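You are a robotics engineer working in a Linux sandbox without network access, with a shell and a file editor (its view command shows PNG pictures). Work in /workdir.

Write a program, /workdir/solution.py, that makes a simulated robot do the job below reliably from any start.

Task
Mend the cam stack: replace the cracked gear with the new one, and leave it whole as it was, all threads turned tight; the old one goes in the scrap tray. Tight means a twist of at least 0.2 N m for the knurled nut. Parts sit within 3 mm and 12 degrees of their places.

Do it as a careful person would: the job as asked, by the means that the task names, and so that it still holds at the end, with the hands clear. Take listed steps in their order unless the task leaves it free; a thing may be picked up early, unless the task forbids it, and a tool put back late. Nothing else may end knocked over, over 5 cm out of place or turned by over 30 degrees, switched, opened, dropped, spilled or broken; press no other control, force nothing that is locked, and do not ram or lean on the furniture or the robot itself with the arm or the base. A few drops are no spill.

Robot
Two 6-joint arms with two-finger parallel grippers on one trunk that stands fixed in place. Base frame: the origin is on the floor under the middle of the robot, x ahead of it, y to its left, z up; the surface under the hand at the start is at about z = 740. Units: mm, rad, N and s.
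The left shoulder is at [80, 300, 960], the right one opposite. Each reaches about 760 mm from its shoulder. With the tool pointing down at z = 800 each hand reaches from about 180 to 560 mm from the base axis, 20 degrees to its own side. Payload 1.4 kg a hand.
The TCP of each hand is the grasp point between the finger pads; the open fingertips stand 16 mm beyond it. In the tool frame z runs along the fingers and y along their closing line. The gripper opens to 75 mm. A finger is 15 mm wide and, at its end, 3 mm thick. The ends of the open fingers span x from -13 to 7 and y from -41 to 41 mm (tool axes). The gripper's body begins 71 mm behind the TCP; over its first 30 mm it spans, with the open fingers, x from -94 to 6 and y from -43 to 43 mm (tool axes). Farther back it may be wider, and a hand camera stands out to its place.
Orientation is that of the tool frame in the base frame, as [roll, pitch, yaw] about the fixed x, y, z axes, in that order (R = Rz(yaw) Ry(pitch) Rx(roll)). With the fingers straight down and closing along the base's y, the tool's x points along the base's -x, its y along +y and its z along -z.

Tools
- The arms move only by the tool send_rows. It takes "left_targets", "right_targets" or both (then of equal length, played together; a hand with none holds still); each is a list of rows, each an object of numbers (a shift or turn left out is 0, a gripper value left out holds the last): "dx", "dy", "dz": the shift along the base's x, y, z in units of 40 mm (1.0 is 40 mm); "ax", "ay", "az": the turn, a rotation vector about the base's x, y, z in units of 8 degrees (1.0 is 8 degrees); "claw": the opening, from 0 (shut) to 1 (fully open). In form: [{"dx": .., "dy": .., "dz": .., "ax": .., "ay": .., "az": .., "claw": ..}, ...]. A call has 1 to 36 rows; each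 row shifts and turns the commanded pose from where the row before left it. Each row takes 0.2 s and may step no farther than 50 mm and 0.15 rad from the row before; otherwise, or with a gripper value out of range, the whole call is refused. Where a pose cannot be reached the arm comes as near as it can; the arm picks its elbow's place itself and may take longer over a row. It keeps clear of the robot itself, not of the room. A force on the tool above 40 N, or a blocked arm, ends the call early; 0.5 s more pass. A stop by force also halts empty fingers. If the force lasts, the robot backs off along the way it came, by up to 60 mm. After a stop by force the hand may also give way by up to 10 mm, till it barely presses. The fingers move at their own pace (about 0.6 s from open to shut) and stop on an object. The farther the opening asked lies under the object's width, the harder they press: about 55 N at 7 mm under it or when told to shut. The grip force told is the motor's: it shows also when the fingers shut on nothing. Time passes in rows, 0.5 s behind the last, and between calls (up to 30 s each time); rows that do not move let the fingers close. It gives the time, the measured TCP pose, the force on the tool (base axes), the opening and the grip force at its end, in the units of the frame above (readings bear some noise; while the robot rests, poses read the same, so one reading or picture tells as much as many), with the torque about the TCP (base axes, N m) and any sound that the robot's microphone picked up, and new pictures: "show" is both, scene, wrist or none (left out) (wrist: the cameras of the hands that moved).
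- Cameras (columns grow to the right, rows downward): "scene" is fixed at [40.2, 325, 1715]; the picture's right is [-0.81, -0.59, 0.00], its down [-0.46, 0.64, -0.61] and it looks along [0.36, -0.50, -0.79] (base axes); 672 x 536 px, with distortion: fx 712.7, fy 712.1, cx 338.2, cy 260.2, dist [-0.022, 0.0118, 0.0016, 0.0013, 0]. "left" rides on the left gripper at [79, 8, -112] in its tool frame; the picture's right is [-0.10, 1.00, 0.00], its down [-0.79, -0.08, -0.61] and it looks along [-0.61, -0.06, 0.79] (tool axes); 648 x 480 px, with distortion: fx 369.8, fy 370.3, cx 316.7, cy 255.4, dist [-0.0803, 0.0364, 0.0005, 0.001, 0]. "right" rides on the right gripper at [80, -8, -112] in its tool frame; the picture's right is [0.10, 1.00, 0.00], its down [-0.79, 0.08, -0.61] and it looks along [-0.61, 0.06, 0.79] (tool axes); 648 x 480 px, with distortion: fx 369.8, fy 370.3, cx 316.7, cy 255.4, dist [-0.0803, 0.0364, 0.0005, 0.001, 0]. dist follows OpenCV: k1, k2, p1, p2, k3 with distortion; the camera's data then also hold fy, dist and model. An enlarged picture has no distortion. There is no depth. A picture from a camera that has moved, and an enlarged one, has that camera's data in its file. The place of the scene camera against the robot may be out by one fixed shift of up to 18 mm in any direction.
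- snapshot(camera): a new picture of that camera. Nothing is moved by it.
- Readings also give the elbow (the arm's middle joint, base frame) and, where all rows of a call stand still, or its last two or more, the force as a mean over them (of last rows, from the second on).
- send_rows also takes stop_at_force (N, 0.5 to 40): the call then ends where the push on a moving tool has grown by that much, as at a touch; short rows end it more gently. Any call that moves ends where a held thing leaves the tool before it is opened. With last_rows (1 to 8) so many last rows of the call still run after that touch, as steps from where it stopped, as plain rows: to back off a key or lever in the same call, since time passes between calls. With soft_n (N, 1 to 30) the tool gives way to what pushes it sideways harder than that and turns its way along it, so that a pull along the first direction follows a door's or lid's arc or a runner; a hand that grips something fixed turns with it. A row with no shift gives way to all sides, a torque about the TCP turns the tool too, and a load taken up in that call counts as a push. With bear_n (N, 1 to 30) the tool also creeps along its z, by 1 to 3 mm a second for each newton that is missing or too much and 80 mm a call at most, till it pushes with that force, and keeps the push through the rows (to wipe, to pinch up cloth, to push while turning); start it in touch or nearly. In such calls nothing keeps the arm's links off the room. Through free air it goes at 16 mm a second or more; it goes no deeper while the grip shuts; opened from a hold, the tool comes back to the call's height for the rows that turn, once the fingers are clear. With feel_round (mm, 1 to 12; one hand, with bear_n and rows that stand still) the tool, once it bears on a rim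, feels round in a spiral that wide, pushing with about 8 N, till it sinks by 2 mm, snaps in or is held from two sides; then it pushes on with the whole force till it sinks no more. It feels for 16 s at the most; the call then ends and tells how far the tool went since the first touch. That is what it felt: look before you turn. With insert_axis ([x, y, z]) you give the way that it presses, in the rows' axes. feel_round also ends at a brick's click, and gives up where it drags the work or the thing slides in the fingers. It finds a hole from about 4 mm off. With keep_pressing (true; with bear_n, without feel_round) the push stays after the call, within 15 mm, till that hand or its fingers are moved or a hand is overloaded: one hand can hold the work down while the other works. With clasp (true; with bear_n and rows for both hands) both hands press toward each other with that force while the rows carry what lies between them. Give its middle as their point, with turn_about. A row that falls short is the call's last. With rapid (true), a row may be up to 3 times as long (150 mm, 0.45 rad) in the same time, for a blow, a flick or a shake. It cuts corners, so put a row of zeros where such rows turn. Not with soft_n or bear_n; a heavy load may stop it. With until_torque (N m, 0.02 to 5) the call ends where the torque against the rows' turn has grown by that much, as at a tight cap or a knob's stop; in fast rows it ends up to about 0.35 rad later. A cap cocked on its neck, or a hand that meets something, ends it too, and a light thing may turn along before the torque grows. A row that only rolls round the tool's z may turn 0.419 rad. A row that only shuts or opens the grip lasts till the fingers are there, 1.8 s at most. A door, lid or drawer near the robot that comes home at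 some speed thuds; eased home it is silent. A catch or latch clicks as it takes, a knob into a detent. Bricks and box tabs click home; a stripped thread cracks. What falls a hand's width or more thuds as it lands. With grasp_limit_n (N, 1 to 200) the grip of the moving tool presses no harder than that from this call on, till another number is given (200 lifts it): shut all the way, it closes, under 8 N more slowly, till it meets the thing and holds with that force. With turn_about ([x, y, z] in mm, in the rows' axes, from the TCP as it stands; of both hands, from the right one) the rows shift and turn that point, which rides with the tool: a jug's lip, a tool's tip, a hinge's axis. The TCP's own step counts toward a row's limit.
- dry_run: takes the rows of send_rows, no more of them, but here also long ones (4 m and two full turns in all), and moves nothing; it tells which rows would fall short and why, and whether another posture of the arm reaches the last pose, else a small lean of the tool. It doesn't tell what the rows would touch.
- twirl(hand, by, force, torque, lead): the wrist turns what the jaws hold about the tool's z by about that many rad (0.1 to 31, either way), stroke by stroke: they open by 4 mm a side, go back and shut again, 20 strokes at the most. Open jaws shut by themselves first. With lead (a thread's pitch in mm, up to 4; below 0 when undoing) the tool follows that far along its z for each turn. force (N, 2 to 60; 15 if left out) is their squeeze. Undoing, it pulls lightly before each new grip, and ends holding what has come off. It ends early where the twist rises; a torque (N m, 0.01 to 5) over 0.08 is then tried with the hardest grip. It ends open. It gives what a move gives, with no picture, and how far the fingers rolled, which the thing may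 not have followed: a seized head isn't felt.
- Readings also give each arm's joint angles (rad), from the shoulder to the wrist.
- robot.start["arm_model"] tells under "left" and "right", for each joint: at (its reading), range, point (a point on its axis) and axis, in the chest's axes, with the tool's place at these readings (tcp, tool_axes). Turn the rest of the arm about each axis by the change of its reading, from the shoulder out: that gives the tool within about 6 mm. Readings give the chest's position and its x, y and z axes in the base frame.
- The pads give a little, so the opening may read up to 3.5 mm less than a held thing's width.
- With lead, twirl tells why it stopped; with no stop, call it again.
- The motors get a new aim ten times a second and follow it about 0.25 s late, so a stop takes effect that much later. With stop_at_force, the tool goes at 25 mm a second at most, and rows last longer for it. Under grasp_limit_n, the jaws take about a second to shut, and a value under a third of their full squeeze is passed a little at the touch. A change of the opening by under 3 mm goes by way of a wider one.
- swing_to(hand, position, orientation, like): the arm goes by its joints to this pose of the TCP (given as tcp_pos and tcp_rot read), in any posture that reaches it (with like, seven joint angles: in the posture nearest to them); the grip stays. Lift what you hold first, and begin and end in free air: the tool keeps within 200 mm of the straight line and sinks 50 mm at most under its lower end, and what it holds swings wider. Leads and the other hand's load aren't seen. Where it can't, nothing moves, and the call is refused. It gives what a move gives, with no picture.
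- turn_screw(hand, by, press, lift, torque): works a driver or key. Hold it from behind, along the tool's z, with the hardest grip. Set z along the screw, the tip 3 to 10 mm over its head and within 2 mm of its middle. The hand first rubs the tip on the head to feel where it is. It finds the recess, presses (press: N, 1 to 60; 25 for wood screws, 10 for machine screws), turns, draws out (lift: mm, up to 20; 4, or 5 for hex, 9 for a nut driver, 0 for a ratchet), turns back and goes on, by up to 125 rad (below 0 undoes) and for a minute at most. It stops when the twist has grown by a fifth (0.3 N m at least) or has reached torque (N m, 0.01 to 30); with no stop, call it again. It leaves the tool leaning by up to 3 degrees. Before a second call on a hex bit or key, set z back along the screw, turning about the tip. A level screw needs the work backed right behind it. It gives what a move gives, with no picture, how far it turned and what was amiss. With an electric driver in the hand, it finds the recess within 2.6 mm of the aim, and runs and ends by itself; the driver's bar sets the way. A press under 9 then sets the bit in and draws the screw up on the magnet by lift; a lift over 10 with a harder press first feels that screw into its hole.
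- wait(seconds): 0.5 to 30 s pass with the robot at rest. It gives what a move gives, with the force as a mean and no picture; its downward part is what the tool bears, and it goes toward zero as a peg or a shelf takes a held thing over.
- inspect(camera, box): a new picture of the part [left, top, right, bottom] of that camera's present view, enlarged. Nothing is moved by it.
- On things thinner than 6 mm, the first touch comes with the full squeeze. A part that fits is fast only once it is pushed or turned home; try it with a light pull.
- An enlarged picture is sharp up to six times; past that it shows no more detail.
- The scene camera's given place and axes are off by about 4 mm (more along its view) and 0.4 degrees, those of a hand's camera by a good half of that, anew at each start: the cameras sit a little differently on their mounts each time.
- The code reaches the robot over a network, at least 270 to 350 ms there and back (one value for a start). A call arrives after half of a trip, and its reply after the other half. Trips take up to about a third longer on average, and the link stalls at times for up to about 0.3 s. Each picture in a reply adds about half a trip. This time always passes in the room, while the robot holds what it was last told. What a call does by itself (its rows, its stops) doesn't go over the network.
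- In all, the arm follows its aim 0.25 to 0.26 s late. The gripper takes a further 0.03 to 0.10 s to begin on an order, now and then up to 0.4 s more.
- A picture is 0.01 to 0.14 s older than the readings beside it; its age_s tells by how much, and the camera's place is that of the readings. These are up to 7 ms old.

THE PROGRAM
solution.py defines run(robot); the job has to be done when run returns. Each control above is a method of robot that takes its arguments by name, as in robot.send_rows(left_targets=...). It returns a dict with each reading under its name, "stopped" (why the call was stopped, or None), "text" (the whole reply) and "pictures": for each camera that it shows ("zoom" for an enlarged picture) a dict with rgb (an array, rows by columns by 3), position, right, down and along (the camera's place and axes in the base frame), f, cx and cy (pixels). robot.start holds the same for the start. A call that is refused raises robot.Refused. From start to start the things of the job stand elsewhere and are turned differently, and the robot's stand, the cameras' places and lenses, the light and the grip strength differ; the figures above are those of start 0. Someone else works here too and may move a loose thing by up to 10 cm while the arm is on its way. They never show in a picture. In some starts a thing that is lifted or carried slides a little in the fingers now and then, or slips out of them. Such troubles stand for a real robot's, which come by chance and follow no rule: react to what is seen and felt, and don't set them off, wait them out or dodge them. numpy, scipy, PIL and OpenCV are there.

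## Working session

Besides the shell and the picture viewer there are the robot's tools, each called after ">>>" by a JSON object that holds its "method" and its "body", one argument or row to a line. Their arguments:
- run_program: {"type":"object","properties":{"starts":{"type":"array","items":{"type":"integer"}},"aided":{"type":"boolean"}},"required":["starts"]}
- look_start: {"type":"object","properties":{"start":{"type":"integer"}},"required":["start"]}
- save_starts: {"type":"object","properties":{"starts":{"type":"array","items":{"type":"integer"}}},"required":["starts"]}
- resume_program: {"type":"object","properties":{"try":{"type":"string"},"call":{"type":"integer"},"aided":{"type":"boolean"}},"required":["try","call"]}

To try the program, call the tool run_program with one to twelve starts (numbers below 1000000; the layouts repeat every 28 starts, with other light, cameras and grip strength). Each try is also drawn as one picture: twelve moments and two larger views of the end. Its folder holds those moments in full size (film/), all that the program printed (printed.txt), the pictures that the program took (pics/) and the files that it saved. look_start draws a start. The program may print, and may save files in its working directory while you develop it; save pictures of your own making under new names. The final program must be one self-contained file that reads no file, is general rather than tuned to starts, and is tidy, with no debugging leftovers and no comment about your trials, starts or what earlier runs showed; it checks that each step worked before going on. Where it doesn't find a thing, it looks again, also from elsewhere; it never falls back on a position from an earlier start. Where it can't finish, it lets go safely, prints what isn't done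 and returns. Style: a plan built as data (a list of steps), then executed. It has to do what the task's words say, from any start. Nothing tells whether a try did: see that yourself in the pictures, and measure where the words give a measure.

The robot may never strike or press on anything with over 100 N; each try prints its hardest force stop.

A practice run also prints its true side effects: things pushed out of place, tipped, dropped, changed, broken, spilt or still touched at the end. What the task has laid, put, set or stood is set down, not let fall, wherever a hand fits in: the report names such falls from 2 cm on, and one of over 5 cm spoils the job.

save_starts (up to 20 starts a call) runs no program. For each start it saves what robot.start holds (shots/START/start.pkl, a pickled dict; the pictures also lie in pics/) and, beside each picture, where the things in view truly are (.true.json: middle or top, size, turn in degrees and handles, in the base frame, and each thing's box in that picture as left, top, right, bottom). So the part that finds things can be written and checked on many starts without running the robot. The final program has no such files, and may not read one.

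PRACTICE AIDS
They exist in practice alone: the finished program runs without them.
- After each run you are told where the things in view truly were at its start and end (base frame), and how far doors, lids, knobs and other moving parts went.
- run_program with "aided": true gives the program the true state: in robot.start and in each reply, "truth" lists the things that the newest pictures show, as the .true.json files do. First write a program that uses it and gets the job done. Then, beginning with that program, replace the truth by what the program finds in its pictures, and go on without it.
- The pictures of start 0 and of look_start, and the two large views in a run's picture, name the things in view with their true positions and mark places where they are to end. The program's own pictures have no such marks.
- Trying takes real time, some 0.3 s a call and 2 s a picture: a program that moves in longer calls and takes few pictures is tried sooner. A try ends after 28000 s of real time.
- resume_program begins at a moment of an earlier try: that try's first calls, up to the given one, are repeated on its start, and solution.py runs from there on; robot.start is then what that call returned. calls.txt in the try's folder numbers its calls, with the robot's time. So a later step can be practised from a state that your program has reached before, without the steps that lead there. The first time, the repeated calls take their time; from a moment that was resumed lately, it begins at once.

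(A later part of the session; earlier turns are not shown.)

```bash
cd /workdir; sed -n '/=== 21/,$p' runs/037_start212/out.txt | grep -a -v "learn\|look" | head -150 | cut -c1-230
```

```text
=== 21 fit the pressure plate  call 453 t 766 wall 1026
  454 t769 send n6   -> tip [-117.7  -93.7  880.6] h -35.3 lean 10.3 lead [-1.   1.   5.6] gap 62.2 F [ 1.  0. -1.] Mz 0.01 
  455 t771 send n2 claw 49  -> tip [-118.3  -94.5  880.4] h -35.4 lean 10.2 lead [-0.4  1.8  5.8] gap 48.6 F [1. 0. 0.] Mz -0.02 
  456 t773 send n6   -> tip [-117.5  -92.8  783.7] h -35.2 lean 10.1 lead [-1.8  1.5  1.6] gap 48.6 F [ 1. -0. -1.] Mz 0.01 
     pressure plate rest spot 0.84 n 172 share 0.64 [-118.9  -93.1  748. ] [-0.1 -0.2  0.7] d [ 0.  -0.1 -0. ] TRUE off [ 0.1 -0.1 -0. ] yaw -9 tilt 0
  458 t776 send n6   -> tip [-119.7  -93.2  742. ] h -34.8 lean 10.0 lead [-1.3  2.2  3.1] gap 48.6 F [-0. -1.  1.] Mz 0.01 
  459 t777 send n2   -> tip [-117.2  -92.   744.7] h -35.1 lean 10.5 lead [-0.5  2.2  5.7] gap 48.6 F [1. 0. 0.] Mz 0.00 
  460 t779 send n2   -> tip [-117.6  -92.5  744.5] h -35.1 lean 10.5 lead [-2.1  0.8  2.5] gap 48.6 F [ 0.  0. -0.] Mz 0.01 
  461 t780 send n2   -> tip [-119.9  -93.4  743.5] h -35.0 lean 10.1 lead [-1.2  0.9  2.7] gap 48.6 F [-0. -0.  0.] Mz -0.01 
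  462 t782 send n3 claw 0 {'grasp_limit_n': 35} -> tip [-119.8  -93.9  741.7] h -35.1 lean 10.1 lead [-0.6  1.5  3.8] gap 32.4 F [ 1. -1.  0.] Mz -0.01 
     pressure plate rest spot 0.80 n 196 share 0.83 [-119.7  -93.5  747.9] [-0.1 -0.2  0.7] d [-0.8 -0.4 -0. ] TRUE off [-0.7  0.5 -0.1] yaw -9 tilt 0
     DEPTH 6.0 pressure plate mat True
  464 t786 send n11   -> tip [  0.7  -5.3 880.8] h -36.3 lean 9.7 lead [0.5 3.6 3.1] gap 32.4 F [-3. -1. -0.] Mz 0.01 
  465 t787 send n2   -> tip [  1.3   0.3 883.3] h -36.3 lean 10.3 lead [-0.4  2.7  3.8] gap 32.4 F [-5. -4. -2.] Mz 0.02 
     pressure plate held spot 0.60 n 221 share 0.89 [  1.1   0.8 889.6] [-0.4 -0.  -1.1] d [ 0.1  0.1 -0.1] TRUE off [ 0.1 -0.2 -0.4] yaw -10 tilt 0
     orange cam thr spot 0.76 n 246 share 0.86 [  0.1   0.5 849.9] [0.1 0.  0.1] d [ 0.1  0.5 -0.1] TRUE off [ 0.1  0.5 -0.1] yaw 0 tilt 0
  467 t789 send n2   -> tip [  0.5   0.4 881.1] h -34.8 lean 9.9 lead [-0.4  2.2  5.3] gap 32.4 F [2. 0. 1.] Mz -0.02 
  468 t790 send n2   -> tip [  0.1  -0.1 876.7] h -35.1 lean 9.9 lead [0.  2.1 7.5] gap 32.4 F [-2. -1. -1.] Mz 0.00 
  469 t792 send n2   -> tip [ -0.   -0.3 878.5] h -35.2 lean 10.1 lead [0.5 2.  8.2] gap 32.4 F [1. 2. 0.] Mz -0.05 
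  470 t793 send n2   -> tip [  0.4  -0.3 879.5] h -35.2 lean 10.1 lead [0.3 1.7 4. ] gap 32.4 F [-1. -1. -1.] Mz 0.01 
     pressure plate held spot 0.60 n 208 share 0.84 [ -0.    0.2 885.3] [0.1 0.  0. ] d [ 0. -0. -0.] TRUE off [-0.  -0.8  0.3] yaw -10 tilt 0
     orange cam thr spot 0.71 n 252 share 0.89 [  0.1   0.3 850. ] [0.1 0.  0. ] d [ 0.1  0.3 -0. ] TRUE off [ 0.1  0.3 -0. ] yaw 0 tilt 0
  472 t795 send n4   -> tip [  0.7  -1.  868.2] h -35.5 lean 10.4 lead [-0.1  2.2  4.2] gap 32.4 F [5. 2. 1.] Mz -0.01 
  473 t797 send n4   -> tip [  1.4   0.7 857.5] h -35.1 lean 10.3 lead [-1.2  1.5  0.4] gap 32.4 F [1. 0. 0.] Mz 0.03 
  474 t798 send n2   -> tip [  0.3  -0.2 855.2] h -35.2 lean 10.2 lead [-0.8  1.2 -0.7] gap 32.4 F [-0. -0.  1.] Mz 0.03 
  475 t799 send n2   -> tip [  0.1  -0.2 851.8] h -35.2 lean 10.2 lead [-0.5  1.2 -1.3] gap 32.4 F [1. 1. 3.] Mz 0.04 
  476 t801 send n2 claw 49  -> tip [ -0.   -0.4 849.3] h -35.3 lean 10.1 lead [-0.3  1.   1.1] gap 48.8 F [-1. -1.  1.] Mz 0.02 
  477 t802 send n4   -> tip [  0.8   0.  862.6] h -35.2 lean 10.1 lead [0.1 1.5 8.5] gap 48.8 F [4. 2. 1.] Mz 0.01 
     pressure plate climb spot 0.80 n 213 share 0.82 [ -0.   -0.  857.7] [0.3 0.7 0.6] d [-0.  -0.  -0.3] TRUE off [-0.1 -0.  -0.3] yaw -9 tilt 0
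=== 22 put the nut on  call 478 t 802 wall 1067
  479 t805 send n6   -> tip [ -65.7 -110.3  879.6] h -35.6 lean 10.3 lead [-2.1  1.   6.4] gap 48.8 F [2. 2. 0.] Mz -0.04 
  480 t807 send n2 claw 41  -> tip [ -66.2 -110.1  879.6] h -35.5 lean 10.1 lead [-1.7  0.8  6.3] gap 40.5 F [ 1.  1. -0.] Mz -0.02 
  481 t809 send n5   -> tip [ -67.6 -109.8  786.5] h -35.1 lean 9.7 lead [-2.4  1.8  1.3] gap 40.5 F [-0.  0.  0.] Mz -0.05 
     knurled nut rest spot 0.84 n 340 share 0.86 [ -68.1 -109.5  755. ] [  0.2  -0.1 118.1] d [-0.2 -0.2  0. ] TRUE off [-0.1  0.5  0.5] yaw -144 tilt 0
  483 t812 send n7   -> tip [ -68.5 -110.4  745.5] h -34.9 lean 10.1 lead [-1.7  1.8  1.7] gap 40.5 F [1. 0. 0.] Mz 0.00 
  484 t814 send n3 claw 0 {'grasp_limit_n': 35} -> tip [ -67.  -110.4  744.6] h -35.1 lean 10.2 lead [-1.5  1.6  3.1] gap 24.6 F [1. 1. 0.] Mz 0.03 
     knurled nut rest spot 0.62 n 248 share 0.86 [ -68.5 -109.3  755. ] [  0.2  -0.1 117.6] d [-0.4  0.3 -0. ] TRUE off [-0.5  0.7  0.5] yaw -144 tilt 0
     DEPTH 10.1 knurled nut mat True
  486 t818 send n10   -> tip [  1.5  -4.6 882.5] h -35.5 lean 10.1 lead [1.1 1.7 4.2] gap 24.6 F [-3. -1. -1.] Mz 0.01 
  487 t819 send n2   -> tip [  2.7  -1.7 886.4] h -35.1 lean 10.6 lead [0.2 1.8 4.7] gap 24.6 F [-7. -4. -2.] Mz 0.02 
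     knurled nut held spot 0.77 n 271 share 0.89 [  1.1  -0.1 897. ] [ -0.2  -0.7 118. ] d [ 0.   0.  -0.1] TRUE off [-1.   0.  -0.5] yaw -144 tilt 0
     pressure plate thr spot 0.87 n 166 share 0.81 [  0.3  -0.  858.1] [0.1 0.2 0.8] d [ 0.3 -0.   0.1] TRUE off [ 0.3 -0.   0.1] yaw -9 tilt 0
  489 t821 send n2   -> tip [  2.2  -1.3 882.9] h -35.1 lean 11.4 lead [0.2 1.7 7.2] gap 24.6 F [ 2.  1. -1.] Mz 0.02 
  490 t822 send n2   -> tip [  2.   -0.6 882.1] h -34.7 lean 10.9 lead [-0.8  1.3  3.5] gap 24.6 F [1. 1. 0.] Mz -0.01 
  491 t824 send n2   -> tip [  1.5  -2.3 882.3] h -34.9 lean 11.2 lead [0.5 1.6 6. ] gap 24.6 F [-0. -1. -1.] Mz 0.02 
  492 t825 send n2   -> tip [  2.1  -1.6 882.9] h -35.2 lean 11.3 lead [0.5 2.  5.6] gap 24.6 F [-1. -2. -1.] Mz 0.03 
     knurled nut held spot 0.79 n 278 share 0.90 [  0.3   0.  893.3] [ -0.1  -0.  117.9] d [ 0. -0. -0.] TRUE off [-0.7  0.  -0.2] yaw -144 tilt 1
     pressure plate thr spot 0.86 n 151 share 0.78 [  0.1  -0.  858.1] [0.1 0.1 0. ] d [ 0.1 -0.   0.1] TRUE off [0.1 0.  0.1] yaw -10 tilt 0
  494 t827 send n4   -> tip [  0.9  -1.3 871. ] h -34.9 lean 11.1 lead [1.6 1.5 6.3] gap 24.6 F [2. 1. 0.] Mz -0.01 
  495 t828 send n2   -> tip [  1.4  -1.2 869.5] h -34.9 lean 11.3 lead [2.2 0.2 1.4] gap 24.6 F [-3. -1.  0.] Mz -0.01 
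  496 t830 send n2 claw 41  -> tip [  1.5  -1.5 869.3] h -34.9 lean 11.1 lead [1.6 1.2 1.5] gap 40.3 F [ 0. -1. -0.] Mz -0.06 
  497 t832 send n3   -> tip [  2.8  -1.  881.6] h -34.9 lean 11.1 lead [0.3 1.2 4.6] gap 40.3 F [-3. -2.  1.] Mz 0.01 
     knurled nut climb spot 0.74 n 329 share 0.83 [ -0.   -0.  879.1] [ 0.3  0.4 -8.1] d [-0.  -0.  -0.9] TRUE off [-0.1  0.  -0.4] yaw 90 tilt 0
=== 23 tighten the nut  call 498 t 832 wall 1103
  499 t836 send n13 claw 41 {'rapid': True} -> tip [  0.3  -3.5 866.5] h 139.3 lean 8.1 lead [-0.1  3.   6.7] gap 40.3 F [-2. -2.  0.] Mz 0.01 
     knurled nut climb spot 0.71 n 356 share 0.87 [  0.1   0.1 878.5] [-0.4 -0.9 -7.8] d [ 0.1  0.1 -0.6] TRUE off [ 0.2  0.  -0.9] yaw 90 tilt 0
  501 t838 send n2   -> tip [ -0.5   0.6 867.9] h 139.9 lean 8.1 lead [-0.4  2.8  8.1] gap 40.3 F [ 0.  1. -1.] Mz 0.05 
  502 t839 send n2   -> tip [  1.    0.8 872.3] h 140.2 lean 7.9 lead [0.3 2.2 6.9] gap 40.3 F [3. 2. 1.] Mz -0.05 
  503 t840 send n3   -> tip [ -1.2   0.  868.3] h 140.0 lean 8.3 lead [-0.1  1.   2.1] gap 40.3 F [2. 0. 2.] Mz 0.04 
  504 t843 send n3 claw 0 {'grasp_limit_n': 12} -> tip [ -0.4   0.2 866.3] h 139.9 lean 8.1 lead [-0.5  1.4  4.5] gap 24.9 F [1. 0. 0.] Mz 0.00 
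  505 t846 send n12  {'rapid': True} -> tip [ -0.1  -1.1 864.8] h -74.8 lean 8.3 lead [-0.9  2.3 -1.5] gap 24.9 F [ 2. -0.  4.] Mz 0.04 
     S -42 -80 -90 -90 -90 -90 -90 -90 -91 xyz 0,0,871 0,0,854 0,-1,845 0,0,835
  506 t850 send n13 claw 41 {'rapid': True} -> tip [  1.6  -3.  864.6] h 138.9 lean 8.1 lead [-1.2  2.1  7.1] gap 41.2 F [1. 1. 0.] Mz 0.01 
     knurled nut climb spot 0.73 n 356 share 0.87 [  0.1   0.1 877.8] [-0.5 -1.  -6. ] d [0.1 0.1 0. ] TRUE off [ 0.2 -0.  -0.7] yaw -54 tilt 0
  508 t852 send n2   -> tip [ -1.    1.2 869.7] h 140.1 lean 8.0 lead [-0.2  2.5  6.2] gap 41.2 F [3. 2. 0.] Mz 0.02 
  509 t853 send n2   -> tip [ -0.6   0.5 868.9] h 140.2 lean 8.1 lead [0.5 1.5 2.4] gap 41.2 F [-4. -4. -0.] Mz 0.01 
  510 t855 send n3 claw 0 {'grasp_limit_n': 12} -> tip [ -0.4   0.2 867.8] h 140.0 lean 8.1 lead [-0.3  1.5  3.2] gap 24.7 F [-4. -2. -0.] Mz -0.02 
  511 t859 send n12  {'rapid': True} -> tip [  0.2  -1.9 866.5] h -74.9 lean 8.1 lead [-1.   2.5 -1.7] gap 24.7 F [2. 0. 2.] Mz 0.03 
     S 103 -80 -90 -90 -90 -90 -90 -90 -91 xyz 0,0,871 0,0,854 0,-1,845 0,0,835
  512 t862 send n13 claw 41 {'rapid': True} -> tip [  2.7  -3.3 864. ] h 138.9 lean 8.0 lead [-2.5  2.9  7. ] gap 40.6 F [-2. -1. -1.] Mz -0.02 
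     knurled nut climb spot 0.77 n 360 share 0.88 [  0.1   0.1 877. ] [-0.6 -0.9 -4.7] d [ 0.1  0.1 -0.1] TRUE off [ 0.2 -0.  -1.5] yaw 162 tilt 0
  514 t864 send n2   -> tip [ -1.   -0.2 866.7] h 139.9 lean 8.3 lead [-2.1  3.7  8. ] gap 40.6 F [2. 0. 0.] Mz -0.03 
  515 t867 send n3 claw 0 {'grasp_limit_n': 12} -> tip [ -0.2   0.1 866.3] h 140.0 lean 8.2 lead [-1.4  1.7  3.6] gap 25.1 F [2. 2. 1.] Mz -0.02 
  516 t870 send n12  {'rapid': True} -> tip [  0.   -1.1 864.7] h -74.8 lean 8.3 lead [-1.2  2.6 -1.2] gap 25.1 F [1. 1. 3.] Mz 0.07 
     S -112 -80 -90 -90 -90 -90 -90 -90 -91 xyz 0,0,870 0,0,854 0,-1,845 0,0,835
  517 t874 send n13 claw 41 {'rapid': True} -> tip [  3.1  -2.7 863.5] h 139.1 lean 7.9 lead [-2.7  1.9  6.7] gap 41.1 F [-1. -0. -1.] Mz -0.04 
     knurled nut climb spot 0.74 n 351 share 0.86 [  0.1   0.1 876.2] [-0.5 -0.8 -3.5] d [ 0.1  0.1 -0.1] TRUE off [ 0.2 -0.  -1.3] yaw 18 tilt 0
  519 t876 send n2   -> tip [ -1.6  -0.5 866.5] h 140.0 lean 8.3 lead [-1.7  3.8  7.2] gap 41.1 F [ 2.  0. -0.] Mz 0.03 
  520 t877 send n2   -> tip [ -0.   -0.1 868.1] h 139.9 lean 7.9 lead [-0.9  3.3  2.5] gap 41.1 F [-2. -0. -1.] Mz 0.01 
  521 t879 send n3 claw 0 {'grasp_limit_n': 12} -> tip [ -0.   -0.4 867. ] h 139.9 lean 8.0 lead [-0.6  2.5  3.3] gap 24.8 F [1. 0. 2.] Mz 0.00 
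  522 t882 send n12  {'rapid': True} -> tip [  0.2  -0.6 865.5] h -74.6 lean 7.9 lead [-1.2  2.1 -1.2] gap 24.8 F [1. 0. 2.] Mz 0.01 
     S 34 -80 -90 -90 -90 -90 -90 -90 -91 xyz 0,0,869 0,0,854 0,-1,845 0,0,835
  523 t886 send n13 claw 41 {'rapid': True} -> tip [  2.5  -4.  862.6] h 138.8 lean 8.1 lead [-2.6  4.   6.7] gap 40.7 F [-2. -0. -1.] Mz -0.03 
     knurled nut climb spot 0.74 n 356 share 0.87 [  0.    0.  875.2] [-0.5 -0.8 -1.8] d [ 0.   0.  -0.3] TRUE off [ 0.1 -0.  -1.3] yaw -126 tilt 0
  525 t888 send n2   -> tip [ -0.3   0.5 866.4] h 140.0 lean 8.0 lead [-1.   3.8  6.8] gap 40.7 F [4. 3. 0.] Mz -0.02 
  526 t891 send n3 claw 0 {'grasp_limit_n': 12} -> tip [ -0.1   0.4 866. ] h 140.0 lean 8.2 lead [-1.   2.3  2.9] gap 24.5 F [1. 0. 1.] Mz 0.01 
  527 t894 send n12  {'rapid': True} -> tip [  0.2  -0.8 864.2] h -74.5 lean 8.2 lead [-1.1  2.  -1. ] gap 24.5 F [1. 0. 2.] Mz 0.07 
     S 180 -80 -90 -90 -90 -90 -90 -90 -91 xyz 0,0,869 0,0,854 0,-1,845 0,0,835
  528 t898 send n13 claw 41 {'rapid': True} -> tip [  2.4  -3.  861.8] h 139.1 lean 8.1 lead [-2.3  2.7  6.5] gap 40.8 F [0. 1. 0.] Mz -0.02 
     knurled nut climb spot 0.76 n 355 share 0.86 [  0.    0.  874.5] [-0.5 -0.8 -0.2] d [0. 0. 0.] TRUE off [ 0.1 -0.  -2. ] yaw 90 tilt 0
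  530 t900 send n2   -> tip [ -0.4  -0.6 865.1] h 139.7 lean 8.3 lead [-2.2  4.3  6.9] gap 40.8 F [ 2.  1. -0.] Mz 0.01 
  531 t902 send n3 claw 0 {'grasp_limit_n': 12} -> tip [  0.4  -0.7 864.3] h 139.7 lean 8.3 lead [-2.   2.4  3.3] gap 24.8 F [-2. -1.  0.] Mz 0.01 
  532 t906 send n12  {'rapid': True} -> tip [  0.7  -0.9 863. ] h -74.9 lean 8.0 lead [-1.4  2.1 -1.3] gap 24.8 F [1. 1. 3.] Mz 0.06 
     S -34 -80 -90 -90 -90 -90 -90 -90 -91 xyz 0,0,868 0,0,854 0,-1,845 0,0,835
  533 t910 send n13 claw 41 {'rapid': True} -> tip [  2.6  -3.5 861.1] h 139.0 lean 8.0 lead [-2.6  3.4  6.6] gap 41.0 F [2. 0. 0.] Mz -0.03 
     knurled nut climb spot 0.76 n 344 share 0.86 [  0.    0.  873.9] [-0.4 -0.7  1.7] d [0.  0.  0.2] TRUE off [ 0.1 -0.  -1.6] yaw -54 tilt 0
  535 t912 send n3   -> tip [ -0.9   0.3 864.3] h 139.9 lean 8.3 lead [-2.2  4.1  7.4] gap 41.0 F [ 1. -0.  0.] Mz -0.01 
  536 t914 send n3 claw 0 {'grasp_limit_n': 12} -> tip [ -0.5  -0.3 861.9] h 139.8 lean 8.3 lead [-1.5  3.   5.1] gap 24.5 F [-1. -1. -0.] Mz 0.02 
  537 t917 send n12  {'rapid': True} -> tip [  0.2  -1.3 860.2] h -75.0 lean 8.1 lead [-1.   2.8 -0.9] gap 24.5 F [-4. -1.  2.] Mz 0.04 
     S 111 -80 -90 -90 -90 -90 -90 -90 -91 xyz 0,0,867 0,0,854 0,-1,845 0,0,835
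  538 t921 send n13 claw 41 {'rapid': True} -> tip [  2.1  -3.9 860.2] h 138.9 lean 8.1 lead [-2.2  3.9  7.1] gap 40.9 F [-3. -2.  0.] Mz -0.02 
     knurled nut climb spot 0.73 n 346 share 0.87 [  0.  -0. 873.] [-0.5 -0.8  3. ] d [ 0.  -0.  -0.1] TRUE off [ 0.1 -0.1 -1.5] yaw 162 tilt 0
  540 t923 send n2   -> tip [ -1.2   0.2 864.3] h 139.9 lean 8.3 lead [-1.1  4.6  6.6] gap 40.9 F [5. 2. 0.] Mz 0.01 
  541 t925 send n3 claw 0 {'grasp_limit_n': 12} -> tip [ -0.5  -0.  863.8] h 139.9 lean 8.3 lead [-1.3  2.6  2.9] gap 25.0 F [-1. -1.  1.] Mz 0.01 
  542 t929 send n12  {'rapid': True} -> tip [  0.7  -1.3 862.6] h -74.6 lean 7.9 lead [-1.1  2.6 -1.2] gap 25.0 F [1. 0. 2.] Mz -0.01 
     S -103 -80 -90 -90 -90 -90 -90 -90 -91 xyz 0,0,866 0,0,854 0,-1,845 0,0,835
  543 t932 send n13 claw 41 {'rapid': True} -> tip [  3.1  -3.1 861. ] h 139.0 lean 8.2 lead [-3.2  3.2  6.4] gap 41.0 F [1. 1. 0.] Mz -0.02 
     knurled nut climb spot 0.78 n 331 share 0.83 [  0.    0.  872.3] [-0.4 -0.7  5.6] d [ 0.  0. -0.] TRUE off [ 0.1 -0.  -1.2] yaw 19 tilt 0
  545 t934 send n2   -> tip [ -0.7   0.5 864.2] h 140.0 lean 8.1 lead [-2.3  3.6  6.6] gap 41.0 F [2. 0. 0.] Mz 0.01 
  546 t936 send n3 claw 0 {'grasp_limit_n': 200} -> tip [ -0.7   0.2 862.7] h 140.0 lean 8.2 lead [-1.3  2.3  3.9] gap 24.1 F [-2. -1.  0.] Mz 0.01 
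  547 t937 send n2   -> tip [ -0.7   0.2 862.8] h 134.4 lean 8.3 lead [-1.1  2.3  3.7] gap 24.1 F [-4. -3. -0.] Mz 0.06 
  548 t938 send n2   -> tip [ -0.8   1.1 862.5] h 128.3 lean 8.3 lead [-0.6  1.2  4. ] gap 24.1 F [-2. -2. -0.] Mz 0.07 
  549 t940 send n2   -> tip [  0.2   0.5 862.6] h 122.2 lean 8.4 lead [-1.9  3.1  3.8] gap 24.1 F [ 0.  0. -0.] Mz 0.04 
  550 t941 send n2   -> tip [ -0.    0.9 862.5] h 116.3 lean 8.3 lead [-1.1  2.3  3.9] gap 24.1 F [-3. -2. -1.] Mz 0.06 
  551 t942 send n2   -> tip [  0.1   1.1 862.5] h 110.6 lean 8.3 lead [-0.9  2.4  4. ] gap 24.1 F [0. 0. 1.] Mz 0.07 
  552 t943 send n2   -> tip [  0.4   0.9 862.4] h 104.6 lean 8.1 lead [-0.9  2.6  4. ] gap 24.1 F [-1. -1.  1.] Mz 0.07 
  553 t945 send n2   -> tip [  0.4   1.2 862.4] h 98.6 lean 8.2 lead [-0.7  2.7  4. ] gap 24.1 F [ 0.  0. -0.] Mz 0.04 
  554 t946 send n2   -> tip [  0.5   1.3 862.3] h 92.7 lean 8.0 lead [-0.5  2.7  4.1] gap 24.1 F [ 0. -1. -0.] Mz 0.04 
  555 t947 send n2   -> tip [  0.4   2.  862.3] h 86.7 lean 8.0 lead [-0.2  2.5  4. ] gap 24.1 F [-2. -1.  0.] Mz 0.06 
  556 t948 send n2   -> tip [  0.9   1.6 862.3] h 80.7 lean 7.8 lead [-0.3  2.9  4. ] gap 24.1 F [-3. -1. -2.] Mz 0.05 
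  557 t950 send n2   -> tip [  1.    1.5 862.1] h 74.9 lean 7.7 lead [-0.   2.8  4. ] gap 24.1 F [-1. -2.  1.] Mz 0.03 
  558 t951 send n2   -> tip [  1.2   1.3 862.2] h 68.9 lean 7.7 lead [0.3 2.9 4. ] gap 24.1 F [1. 0. 1.] Mz 0.06 
  559 t952 send n2   -> tip [  1.4   1.3 861.8] h 62.7 lean 7.6 lead [0.5 2.7 4.3] gap 24.1 F [-6. -4. -1.] Mz 0.05 
  560 t954 send n2   -> tip [  1.7   1.2 861.8] h 56.6 lean 7.5 lead [0.6 2.6 4.3] gap 24.1 F [-7. -4. -1.] Mz 0.06 
  561 t955 send n2   -> tip [  1.8   0.9 862.1] h 51.0 lean 7.7 lead [0.9 2.7 4. ] gap 24.1 F [ 0.  0. -1.] Mz 0.05 
  562 t956 send n2   -> tip [  2.    0.8 861.7] h 44.8 lean 7.4 lead [1.1 2.4 4.3] gap 24.1 F [-8. -3. -1.] Mz 0.05 
  563 t957 send n2   -> tip [  2.2   0.6 862.2] h 38.7 lean 7.6 lead [1.3 2.4 4. ] gap 24.1 F [ 1.  0. -0.] Mz 0.01 
  564 t958 send n2   -> tip [  2.4   0.4 861.9] h 32.7 lean 7.5 lead [1.3 2.2 4.2] gap 24.1 F [-0.  0.  0.] Mz 0.08 
  565 t960 send n2   -> tip [  2.6   0.1 861.9] h 26.9 lean 7.6 lead [1.4 2.1 4.2] gap 24.1 F [ 0.  1. -1.] Mz 0.02 
  566 t961 send n2   -> tip [  2.7  -0.1 861.7] h 21.1 lean 7.5 lead [1.5 1.9 4.3] gap 24.1 F [1. 1. 0.] Mz 0.03 
  567 t962 send n2   -> tip [  2.8  -0.3 861.8] h 14.7 lean 7.5 lead [1.6 1.7 4.2] gap 24.1 F [1. 1. 1.] Mz 0.06 
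  568 t964 send n2   -> tip [  2.7  -0.6 861.6] h 8.8 lean 7.3 lead [1.7 1.4 4.3] gap 24.1 F [2. 0. 1.] Mz 0.02 
  569 t965 send n2   -> tip [  2.9  -0.9 861.7] h 3.0 lean 7.2 lead [1.6 1.3 4.2] gap 24.1 F [-0.  1.  2.] Mz 0.04 
  570 t966 send n2   -> tip [  2.8  -1.  861.8] h -3.2 lean 7.2 lead [1.7 1.  4.1] gap 24.1 F [ 0. -1.  1.] Mz 0.06 
  571 t967 send n2   -> tip [  2.7  -1.3 861.7] h -9.1 lean 7.2 lead [1.8 0.7 4.2] gap 24.1 F [0. 0. 0.] Mz 0.07 
  572 t969 send n2   -> tip [  2.7  -1.4 861.5] h -14.9 lean 7.1 lead [1.7 0.4 4.3] gap 24.1 F [1. 0. 0.] Mz 0.05 
  573 t970 send n2   -> tip [  2.5  -1.7 861.6] h -21.3 lean 7.2 lead [1.8 0.3 4.3] gap 24.1 F [3. 1. 1.] Mz 0.03 
  574 t971 send n2   -> tip [  2.5  -2.1 861.9] h -27.3 lean 7.5 lead [1.7 0.2 4.1] gap 24.1 F [5. 4. 2.] Mz 0.02 
  575 t972 send n2   -> tip [  2.4  -2.1 861.5] h -33.1 lean 7.3 lead [ 1.6 -0.2  4.4] gap 24.1 F [-2.  0. -0.] Mz 0.05 
  576 t974 send n2   -> tip [  2.3  -2.4 862. ] h -39.1 lean 7.5 lead [ 1.4 -0.3  4. ] gap 24.1 F [5. 2. 2.] Mz 0.02 
  577 t975 send n2   -> tip [  2.3  -2.6 862. ] h -45.0 lean 7.3 lead [ 1.1 -0.5  3.9] gap 24.1 F [4. 3. 1.] Mz 0.08 
  578 t976 send n2   -> tip [  1.9  -2.9 861.6] h -50.9 lean 7.4 lead [ 1.2 -0.5  4.4] gap 24.1 F [-1.  1.  0.] Mz 0.02 
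  579 t977 send n2   -> tip [  1.7  -3.  861.6] h -56.7 lean 7.4 lead [ 1.  -0.8  4.3] gap 24.1 F [-0. -0.  0.] Mz 0.05 
  580 t979 send n2   -> tip [  1.4  -3.2 861.3] h -63.0 lean 7.3 lead [ 0.9 -0.8  4.5] gap 24.1 F [-4. -1.  0.] Mz 0.09 
  581 t980 send n2   -> tip [  1.4  -3.3 861.5] h -68.7 lean 7.4 lead [ 0.6 -1.   4.3] gap 24.1 F [-0.  2.  1.] Mz 0.00 
  582 t981 send n2   -> tip [  1.   -3.4 861.6] h -75.1 lean 7.3 lead [ 0.4 -1.   4.3] gap 24.1 F [1. 2. 2.] Mz 0.06 
     E False 41 -80 -90 -90 -90 -90 -90 -90 -91 xyz 0,0,866 0,0,854 0,-1,845 0,0,835
  583 t985 send n13 claw 41 {'rapid': True} -> tip [  3.   -2.7 861.7] h 139.0 lean 8.0 lead [-2.9  2.3  5.7] gap 41.4 F [6. 3. 1.] Mz 0.02 
     knurled nut climb spot 0.80 n 272 share 0.85 [  0.    0.  871.4] [-0.4 -0.6  5.3] d [ 0.   0.  -0.1] TRUE off [ 0.1 -0.  -2.1] yaw -126 tilt 0
  585 t987 send n2   -> tip [ -0.5  -1.  864.2] h 140.1 lean 8.2 lead [-1.9  5.1  6.3] gap 41.4 F [4. 2. 0.] Mz -0.03 
```

```bash
cd /workdir; sed -n '/=== 23/,$p' runs/037_start212/out.txt | grep -a -v "learn\|look" | sed -n '112,220p' | cut -c1-200; grep -a "TIGHT\|CHECK" runs/037_start*/out.txt
```

```text
  600 t1006 send n2   -> tip [  0.9  -0.  863.2] h 56.9 lean 7.7 lead [0.1 3.6 2.8] gap 24.1 F [3. 1. 1.] Mz 0.02 
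  601 t1008 send n2   -> tip [  0.9   0.3 863.3] h 50.7 lean 7.7 lead [0.5 3.2 2.7] gap 24.1 F [1. 0. 0.] Mz 0.05 
  602 t1009 send n2   -> tip [  1.1  -0.1 863.2] h 45.1 lean 7.7 lead [0.6 3.4 2.8] gap 24.1 F [0. 1. 1.] Mz 0.03 
  603 t1010 send n2   -> tip [  1.2   0.  863.1] h 38.9 lean 7.7 lead [0.9 3.1 2.9] gap 24.1 F [-2. -2. -1.] Mz 0.03 
  604 t1011 send n2   -> tip [  0.8   0.6 863.3] h 32.9 lean 7.7 lead [1.6 2.3 2.7] gap 24.1 F [3. 0. 0.] Mz 0.04 
  605 t1012 send n2   -> tip [  1.4  -0.2 863. ] h 26.8 lean 7.7 lead [1.3 2.9 2.9] gap 24.1 F [-1. -1.  0.] Mz 0.01 
  606 t1014 send n2   -> tip [  1.5  -0.3 863. ] h 20.8 lean 7.7 lead [1.5 2.7 2.9] gap 24.1 F [-2. -3. -0.] Mz 0.04 
  607 t1015 send n2   -> tip [  1.7  -0.7 863.1] h 15.0 lean 7.7 lead [1.5 2.8 2.9] gap 24.1 F [-1. -0. -0.] Mz 0.01 
  608 t1016 send n2   -> tip [  1.7  -0.8 863.1] h 8.9 lean 7.6 lead [1.8 2.5 2.8] gap 24.1 F [1. 1. 0.] Mz 0.05 
  609 t1017 send n2   -> tip [  1.7  -0.9 862.9] h 2.8 lean 7.5 lead [1.9 2.3 3. ] gap 24.1 F [ 0. -0.  1.] Mz 0.08 
  610 t1019 send n2   -> tip [  1.6  -0.9 863.1] h -3.2 lean 7.3 lead [2.  1.9 2.7] gap 24.1 F [-3. -1.  0.] Mz 0.03 
  611 t1020 send n2   -> tip [  1.5  -0.7 863.2] h -9.0 lean 7.3 lead [2.2 1.3 2.7] gap 24.1 F [-0. -2.  1.] Mz 0.05 
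  612 t1021 send n2   -> tip [  1.1  -0.4 863.1] h -14.8 lean 7.1 lead [2.6 0.7 2.6] gap 24.1 F [ 2. -1.  1.] Mz 0.04 
  613 t1022 send n2   -> tip [  1.3  -0.9 863. ] h -20.8 lean 7.2 lead [2.5 0.8 2.7] gap 24.1 F [-3. -2. -1.] Mz 0.03 
  614 t1024 send n2   -> tip [  1.4  -1.2 862.9] h -26.3 lean 7.0 lead [2.3 0.6 2.8] gap 24.3 F [-1. -1.  1.] Mz 0.11 
  615 t1025 send n2   -> tip [  1.3  -1.4 863.2] h -32.4 lean 7.2 lead [2.4 0.5 2.6] gap 24.3 F [3. 0. 1.] Mz 0.09 
  616 t1026 send n2   -> tip [  1.2  -1.5 863. ] h -38.3 lean 7.1 lead [2.4 0.2 2.8] gap 24.3 F [1. 1. 1.] Mz 0.10 
  617 t1028 send n2   -> tip [  1.3  -1.5 862.8] h -44.0 lean 7.1 lead [ 2.2 -0.1  3. ] gap 24.3 F [1. 1. 1.] Mz 0.11 
  618 t1029 send n2   -> tip [  1.4  -1.7 863. ] h -50.1 lean 7.2 lead [ 1.8 -0.3  2.7] gap 24.3 F [5. 1. 2.] Mz 0.10 
  619 t1030 send n2   -> tip [  1.1  -1.6 862.5] h -56.0 lean 7.2 lead [ 1.9 -0.7  3.2] gap 24.3 F [-2. -1.  1.] Mz 0.18 
  620 t1032 send n2   -> tip [  1.   -1.7 862.6] h -61.9 lean 7.2 lead [ 1.7 -1.   3.1] gap 24.3 F [-1.  0. -0.] Mz 0.13 
  621 t1033 send n2   -> tip [  0.6  -1.9 862.4] h -68.0 lean 7.2 lead [ 1.8 -0.9  3.3] gap 24.3 F [-4. -1.  0.] Mz 0.16 
  622 t1034 send n2   -> tip [  1.   -2.1 862.6] h -73.7 lean 7.4 lead [ 1.3 -1.4  3.1] gap 24.3 F [-1.  1.  0.] Mz 0.18 
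  623 t1035 send n2   -> tip [  0.8  -2.2 862.7] h -79.9 lean 7.2 lead [ 1.1 -1.5  3.1] gap 24.3 F [1. 1. 0.] Mz 0.17 
     E False -178 -103 -106 -101 -95 -94 -94 -94 -91 xyz 0,0,865 0,0,854 0,-1,845 0,0,835
  624 t1039 send n13 claw 41 {'rapid': True} -> tip [  3.1  -2.5 861.1] h 139.1 lean 7.9 lead [-3.1  2.4  6.4] gap 41.1 F [ 2.  1. -1.] Mz -0.06 
     knurled nut climb spot 0.79 n 294 share 0.89 [  0.    0.  870.7] [-0.3 -0.6  1.5] d [0.  0.  0.1] TRUE off [ 0.1 -0.  -1.8] yaw 91 tilt 0
  626 t1041 send n2   -> tip [ -1.6   0.1 864.7] h 139.9 lean 8.2 lead [-2.   3.4  6. ] gap 41.1 F [5. 3. 1.] Mz -0.04 
  627 t1042 send n2   -> tip [ -1.4   0.  864.2] h 140.2 lean 8.3 lead [0.1 3.2 2.5] gap 41.1 F [-4. -1. -1.] Mz -0.02 
  628 t1044 send n3 claw 0 {'grasp_limit_n': 200} -> tip [ -0.1   0.2 864.2] h 140.2 lean 8.2 lead [-1.5  2.   2.3] gap 24.1 F [-0.  1.  1.] Mz 0.02 
  629 t1045 send n2   -> tip [ -0.1   0.1 864.1] h 135.7 lean 8.2 lead [-1.2  1.8  2.4] gap 24.1 F [-0. -0.  0.] Mz 0.19 
  630 t1046 send n2   -> tip [  0.    0.2 864.1] h 129.9 lean 8.2 lead [-1.1  1.7  2.3] gap 24.1 F [ 0. -1.  1.] Mz 0.24 
  631 t1048 send n2   -> tip [  0.2   0.3 864.1] h 127.5 lean 8.3 lead [-1.3  1.7  2.2] gap 24.1 F [-4. -2. -0.] Mz 0.22 
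  632 t1049 send n2   -> tip [  0.3   0.1 864.1] h 125.8 lean 8.2 lead [-1.1  1.6  2.2] gap 24.1 F [ 1. -1.  0.] Mz 0.18 
  633 t1050 send n2   -> tip [  0.3   0.2 864. ] h 119.9 lean 8.3 lead [-1.1  1.8  2.3] gap 24.1 F [-0.  0.  0.] Mz 0.18 
  634 t1051 send n2   -> tip [  0.4   0.2 864. ] h 114.0 lean 8.2 lead [-1.1  1.8  2.2] gap 24.1 F [ 1. -0.  1.] Mz 0.23 
  635 t1053 send n2   -> tip [  0.9  -0.  864.3] h 111.8 lean 8.2 lead [-1.7  2.6  2. ] gap 24.1 F [3. 1. 0.] Mz 0.19 
  636 t1054 send n2   -> tip [  0.7   0.1 864.2] h 106.3 lean 8.2 lead [-1.   2.2  2.1] gap 24.1 F [ 0. -1.  1.] Mz 0.27 
  637 t1055 send n2   -> tip [  0.9   0.1 864.4] h 104.0 lean 8.2 lead [-1.5  2.7  1.8] gap 24.1 F [ 4.  1. -1.] Mz 0.24 
  638 t1056 send n2   -> tip [  0.8  -0.1 864.1] h 102.2 lean 8.0 lead [-1.2  2.6  2.2] gap 24.1 F [ 2. -0.  1.] Mz 0.24 
  639 t1058 send n2   -> tip [  0.8   0.  864.1] h 100.2 lean 8.0 lead [-1.1  2.6  2.2] gap 24.1 F [ 2. -0.  0.] Mz 0.18 
  640 t1059 send n2   -> tip [  0.8   0.2 864.1] h 94.5 lean 8.0 lead [-0.8  2.5  2.2] gap 24.1 F [ 0. -2.  1.] Mz 0.26 
  641 t1060 send n2   -> tip [  0.9   0.4 864. ] h 92.0 lean 7.9 lead [-1.   2.6  2.2] gap 24.1 F [ 1. -2.  1.] Mz 0.22 
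  642 t1061 send n2   -> tip [  0.8   0.4 864. ] h 90.1 lean 7.8 lead [-0.8  2.5  2.2] gap 24.1 F [-0. -0.  1.] Mz 0.23 
  643 t1063 send n2   -> tip [  0.7   0.6 864. ] h 88.5 lean 7.9 lead [-0.7  2.5  2.2] gap 24.1 F [ 0. -0.  1.] Mz 0.21 
  644 t1064 send n2   -> tip [  0.8   0.6 864.1] h 86.5 lean 7.9 lead [-0.7  2.6  2.2] gap 24.1 F [2. 0. 1.] Mz 0.27 
  645 t1065 send n2   -> tip [  1.    0.6 863.9] h 84.2 lean 7.6 lead [-0.7  2.6  2.2] gap 24.1 F [ 1. -2.  0.] Mz 0.23 
  646 t1066 send n2   -> tip [  0.7   0.8 863.8] h 82.4 lean 7.8 lead [-0.6  2.6  2.3] gap 24.1 F [2. 0. 1.] Mz 0.21 
  647 t1068 send n2   -> tip [  1.    0.8 863.8] h 80.6 lean 7.8 lead [-0.7  2.6  2.4] gap 24.1 F [-0. -2. -0.] Mz 0.26 
  648 t1069 send n2   -> tip [  1.    0.9 863.7] h 78.4 lean 7.7 lead [-0.6  2.5  2.4] gap 24.1 F [-1. -1. -0.] Mz 0.24 
  649 t1070 send n2   -> tip [  1.    0.8 863.8] h 76.4 lean 7.8 lead [-0.5  2.6  2.3] gap 24.1 F [-1. -1.  0.] Mz 0.21 
  650 t1071 send n2   -> tip [  1.    0.9 863.8] h 74.4 lean 7.8 lead [-0.4  2.5  2.3] gap 24.1 F [-1. -1.  1.] Mz 0.20 
  651 t1073 send n2   -> tip [  1.1   0.8 863.9] h 72.4 lean 7.9 lead [-0.2  2.7  2.3] gap 24.1 F [ 2. -0.  1.] Mz 0.19 
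  652 t1074 send n2   -> tip [  1.3   0.6 863.7] h 67.3 lean 7.8 lead [-0.2  2.6  2.4] gap 24.0 F [-0. -1. -0.] Mz 0.29 
  653 t1075 send n2   -> tip [  1.3   0.6 863.8] h 64.7 lean 7.8 lead [-0.2  2.6  2.3] gap 24.0 F [-1. -1. -1.] Mz 0.26 
  654 t1076 send n2   -> tip [  1.3   0.7 863.8] h 62.5 lean 7.7 lead [-0.   2.5  2.3] gap 24.0 F [-2. -1. -0.] Mz 0.23 
  655 t1078 send n2   -> tip [  1.4   0.6 863.7] h 60.6 lean 7.7 lead [0.  2.5 2.3] gap 24.0 F [-0. -2. -0.] Mz 0.23 
  656 t1079 send n2   -> tip [  1.4   0.6 863.7] h 58.6 lean 7.6 lead [0.  2.5 2.3] gap 24.0 F [-2. -1. -1.] Mz 0.25 
  657 t1080 send n2   -> tip [  1.5   0.7 863.7] h 56.5 lean 7.7 lead [0.1 2.4 2.3] gap 24.0 F [-2. -1. -0.] Mz 0.24 
  658 t1082 send n2   -> tip [  1.6   0.4 863.6] h 54.5 lean 7.6 lead [0.1 2.6 2.3] gap 24.0 F [-1. -2. -0.] Mz 0.27 
  659 t1083 send n2   -> tip [  1.6   0.4 863.7] h 52.5 lean 7.8 lead [0.2 2.6 2.3] gap 24.0 F [-1. -2. -1.] Mz 0.24 
  660 t1084 send n2   -> tip [  1.7   0.5 863.7] h 50.3 lean 7.8 lead [0.3 2.4 2.3] gap 24.0 F [-1. -1. -1.] Mz 0.21 
  661 t1085 send n2   -> tip [  1.6   0.4 863.7] h 48.6 lean 7.8 lead [0.4 2.4 2.4] gap 24.0 F [-1. -2.  0.] Mz 0.23 
  662 t1086 send n2   -> tip [  1.7   0.3 863.7] h 46.4 lean 7.8 lead [0.4 2.5 2.4] gap 24.0 F [-1. -2.  0.] Mz 0.24 
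  663 t1088 send n2   -> tip [  1.7   0.3 863.6] h 44.4 lean 7.8 lead [0.6 2.4 2.4] gap 24.0 F [-2. -1. -1.] Mz 0.23 
  664 t1089 send n2   -> tip [  1.7   0.3 863.6] h 42.4 lean 7.8 lead [0.6 2.3 2.4] gap 24.0 F [-1. -2. -1.] Mz 0.26 
  665 t1090 send n2   -> tip [  1.8   0.2 863.6] h 41.0 lean 7.9 lead [0.6 2.3 2.4] gap 24.0 F [-1. -1.  1.] Mz 0.31 
  666 t1092 send n2   -> tip [  1.9   0.1 863.4] h 40.7 lean 7.9 lead [0.6 2.4 2.7] gap 24.0 F [-0. -1.  2.] Mz 0.74 
  667 t1093 send n1   -> tip [  1.9   0.2 863.6] h 40.5 lean 7.9 lead [0.5 2.4 2.4] gap 24.0 F [-2. -2.  0.] Mz 0.60 
     E True 85 -135 -108 -102 -95 -94 -94 -94 -91 xyz 0,0,864 0,0,853 0,-2,844 0,0,835
  668 t1094 send n2 claw 41  -> tip [  0.5   2.2 863.6] h 36.7 lean 7.8 lead [2.1 0.2 2.4] gap 41.0 F [-2. -0.  1.] Mz 0.03 
TIGHT 85 -135 -108 -102 -95 -94 -94 -94 -91 xyz 0,0,864 0,0,854 0,-2,845 0,0,835
=== 24 check the stack  call 668 t 1094 wall 1629
END t 1094 wall 1629
runs/037_start209/out.txt:TIGHT -64 -80 -90 -90 -89 -90 -90 -90 -90 xyz 0,0,865 0,0,854 0,0,845 0,0,835
runs/037_start212/out.txt:TIGHT 85 -135 -108 -102 -95 -94 -94 -94 -91 xyz 0,0,864 0,0,854 0,-2,845 0,0,835
runs/037_start222/out.txt:TIGHT -58 -76 -90 -90 -90 -90 -90 -90 -90 xyz 0,0,865 0,0,854 0,-1,845 0,0,835
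runs/037_start224/out.txt:TIGHT -102 -80 -88 -90 -90 -90 -91 -90 -90 xyz 0,0,865 0,0,854 0,-1,845 0,-1,835
runs/037_start225/out.txt:TIGHT -103 -82 -89 -90 -90 -90 -90 -90 -91 xyz 0,0,865 0,0,854 0,-1,845 0,0,835
runs/037_start226/out.txt:TIGHT -67 -84 -90 -90 -90 -90 -90 -90 -90 xyz 0,0,865 0,0,854 0,-1,845 0,0,835
runs/037_start227/out.txt:TIGHT -116 -79 -91 -91 -91 -91 -91 -91 -91 xyz 0,0,865 0,0,854 0,-1,845 0,0,835
```

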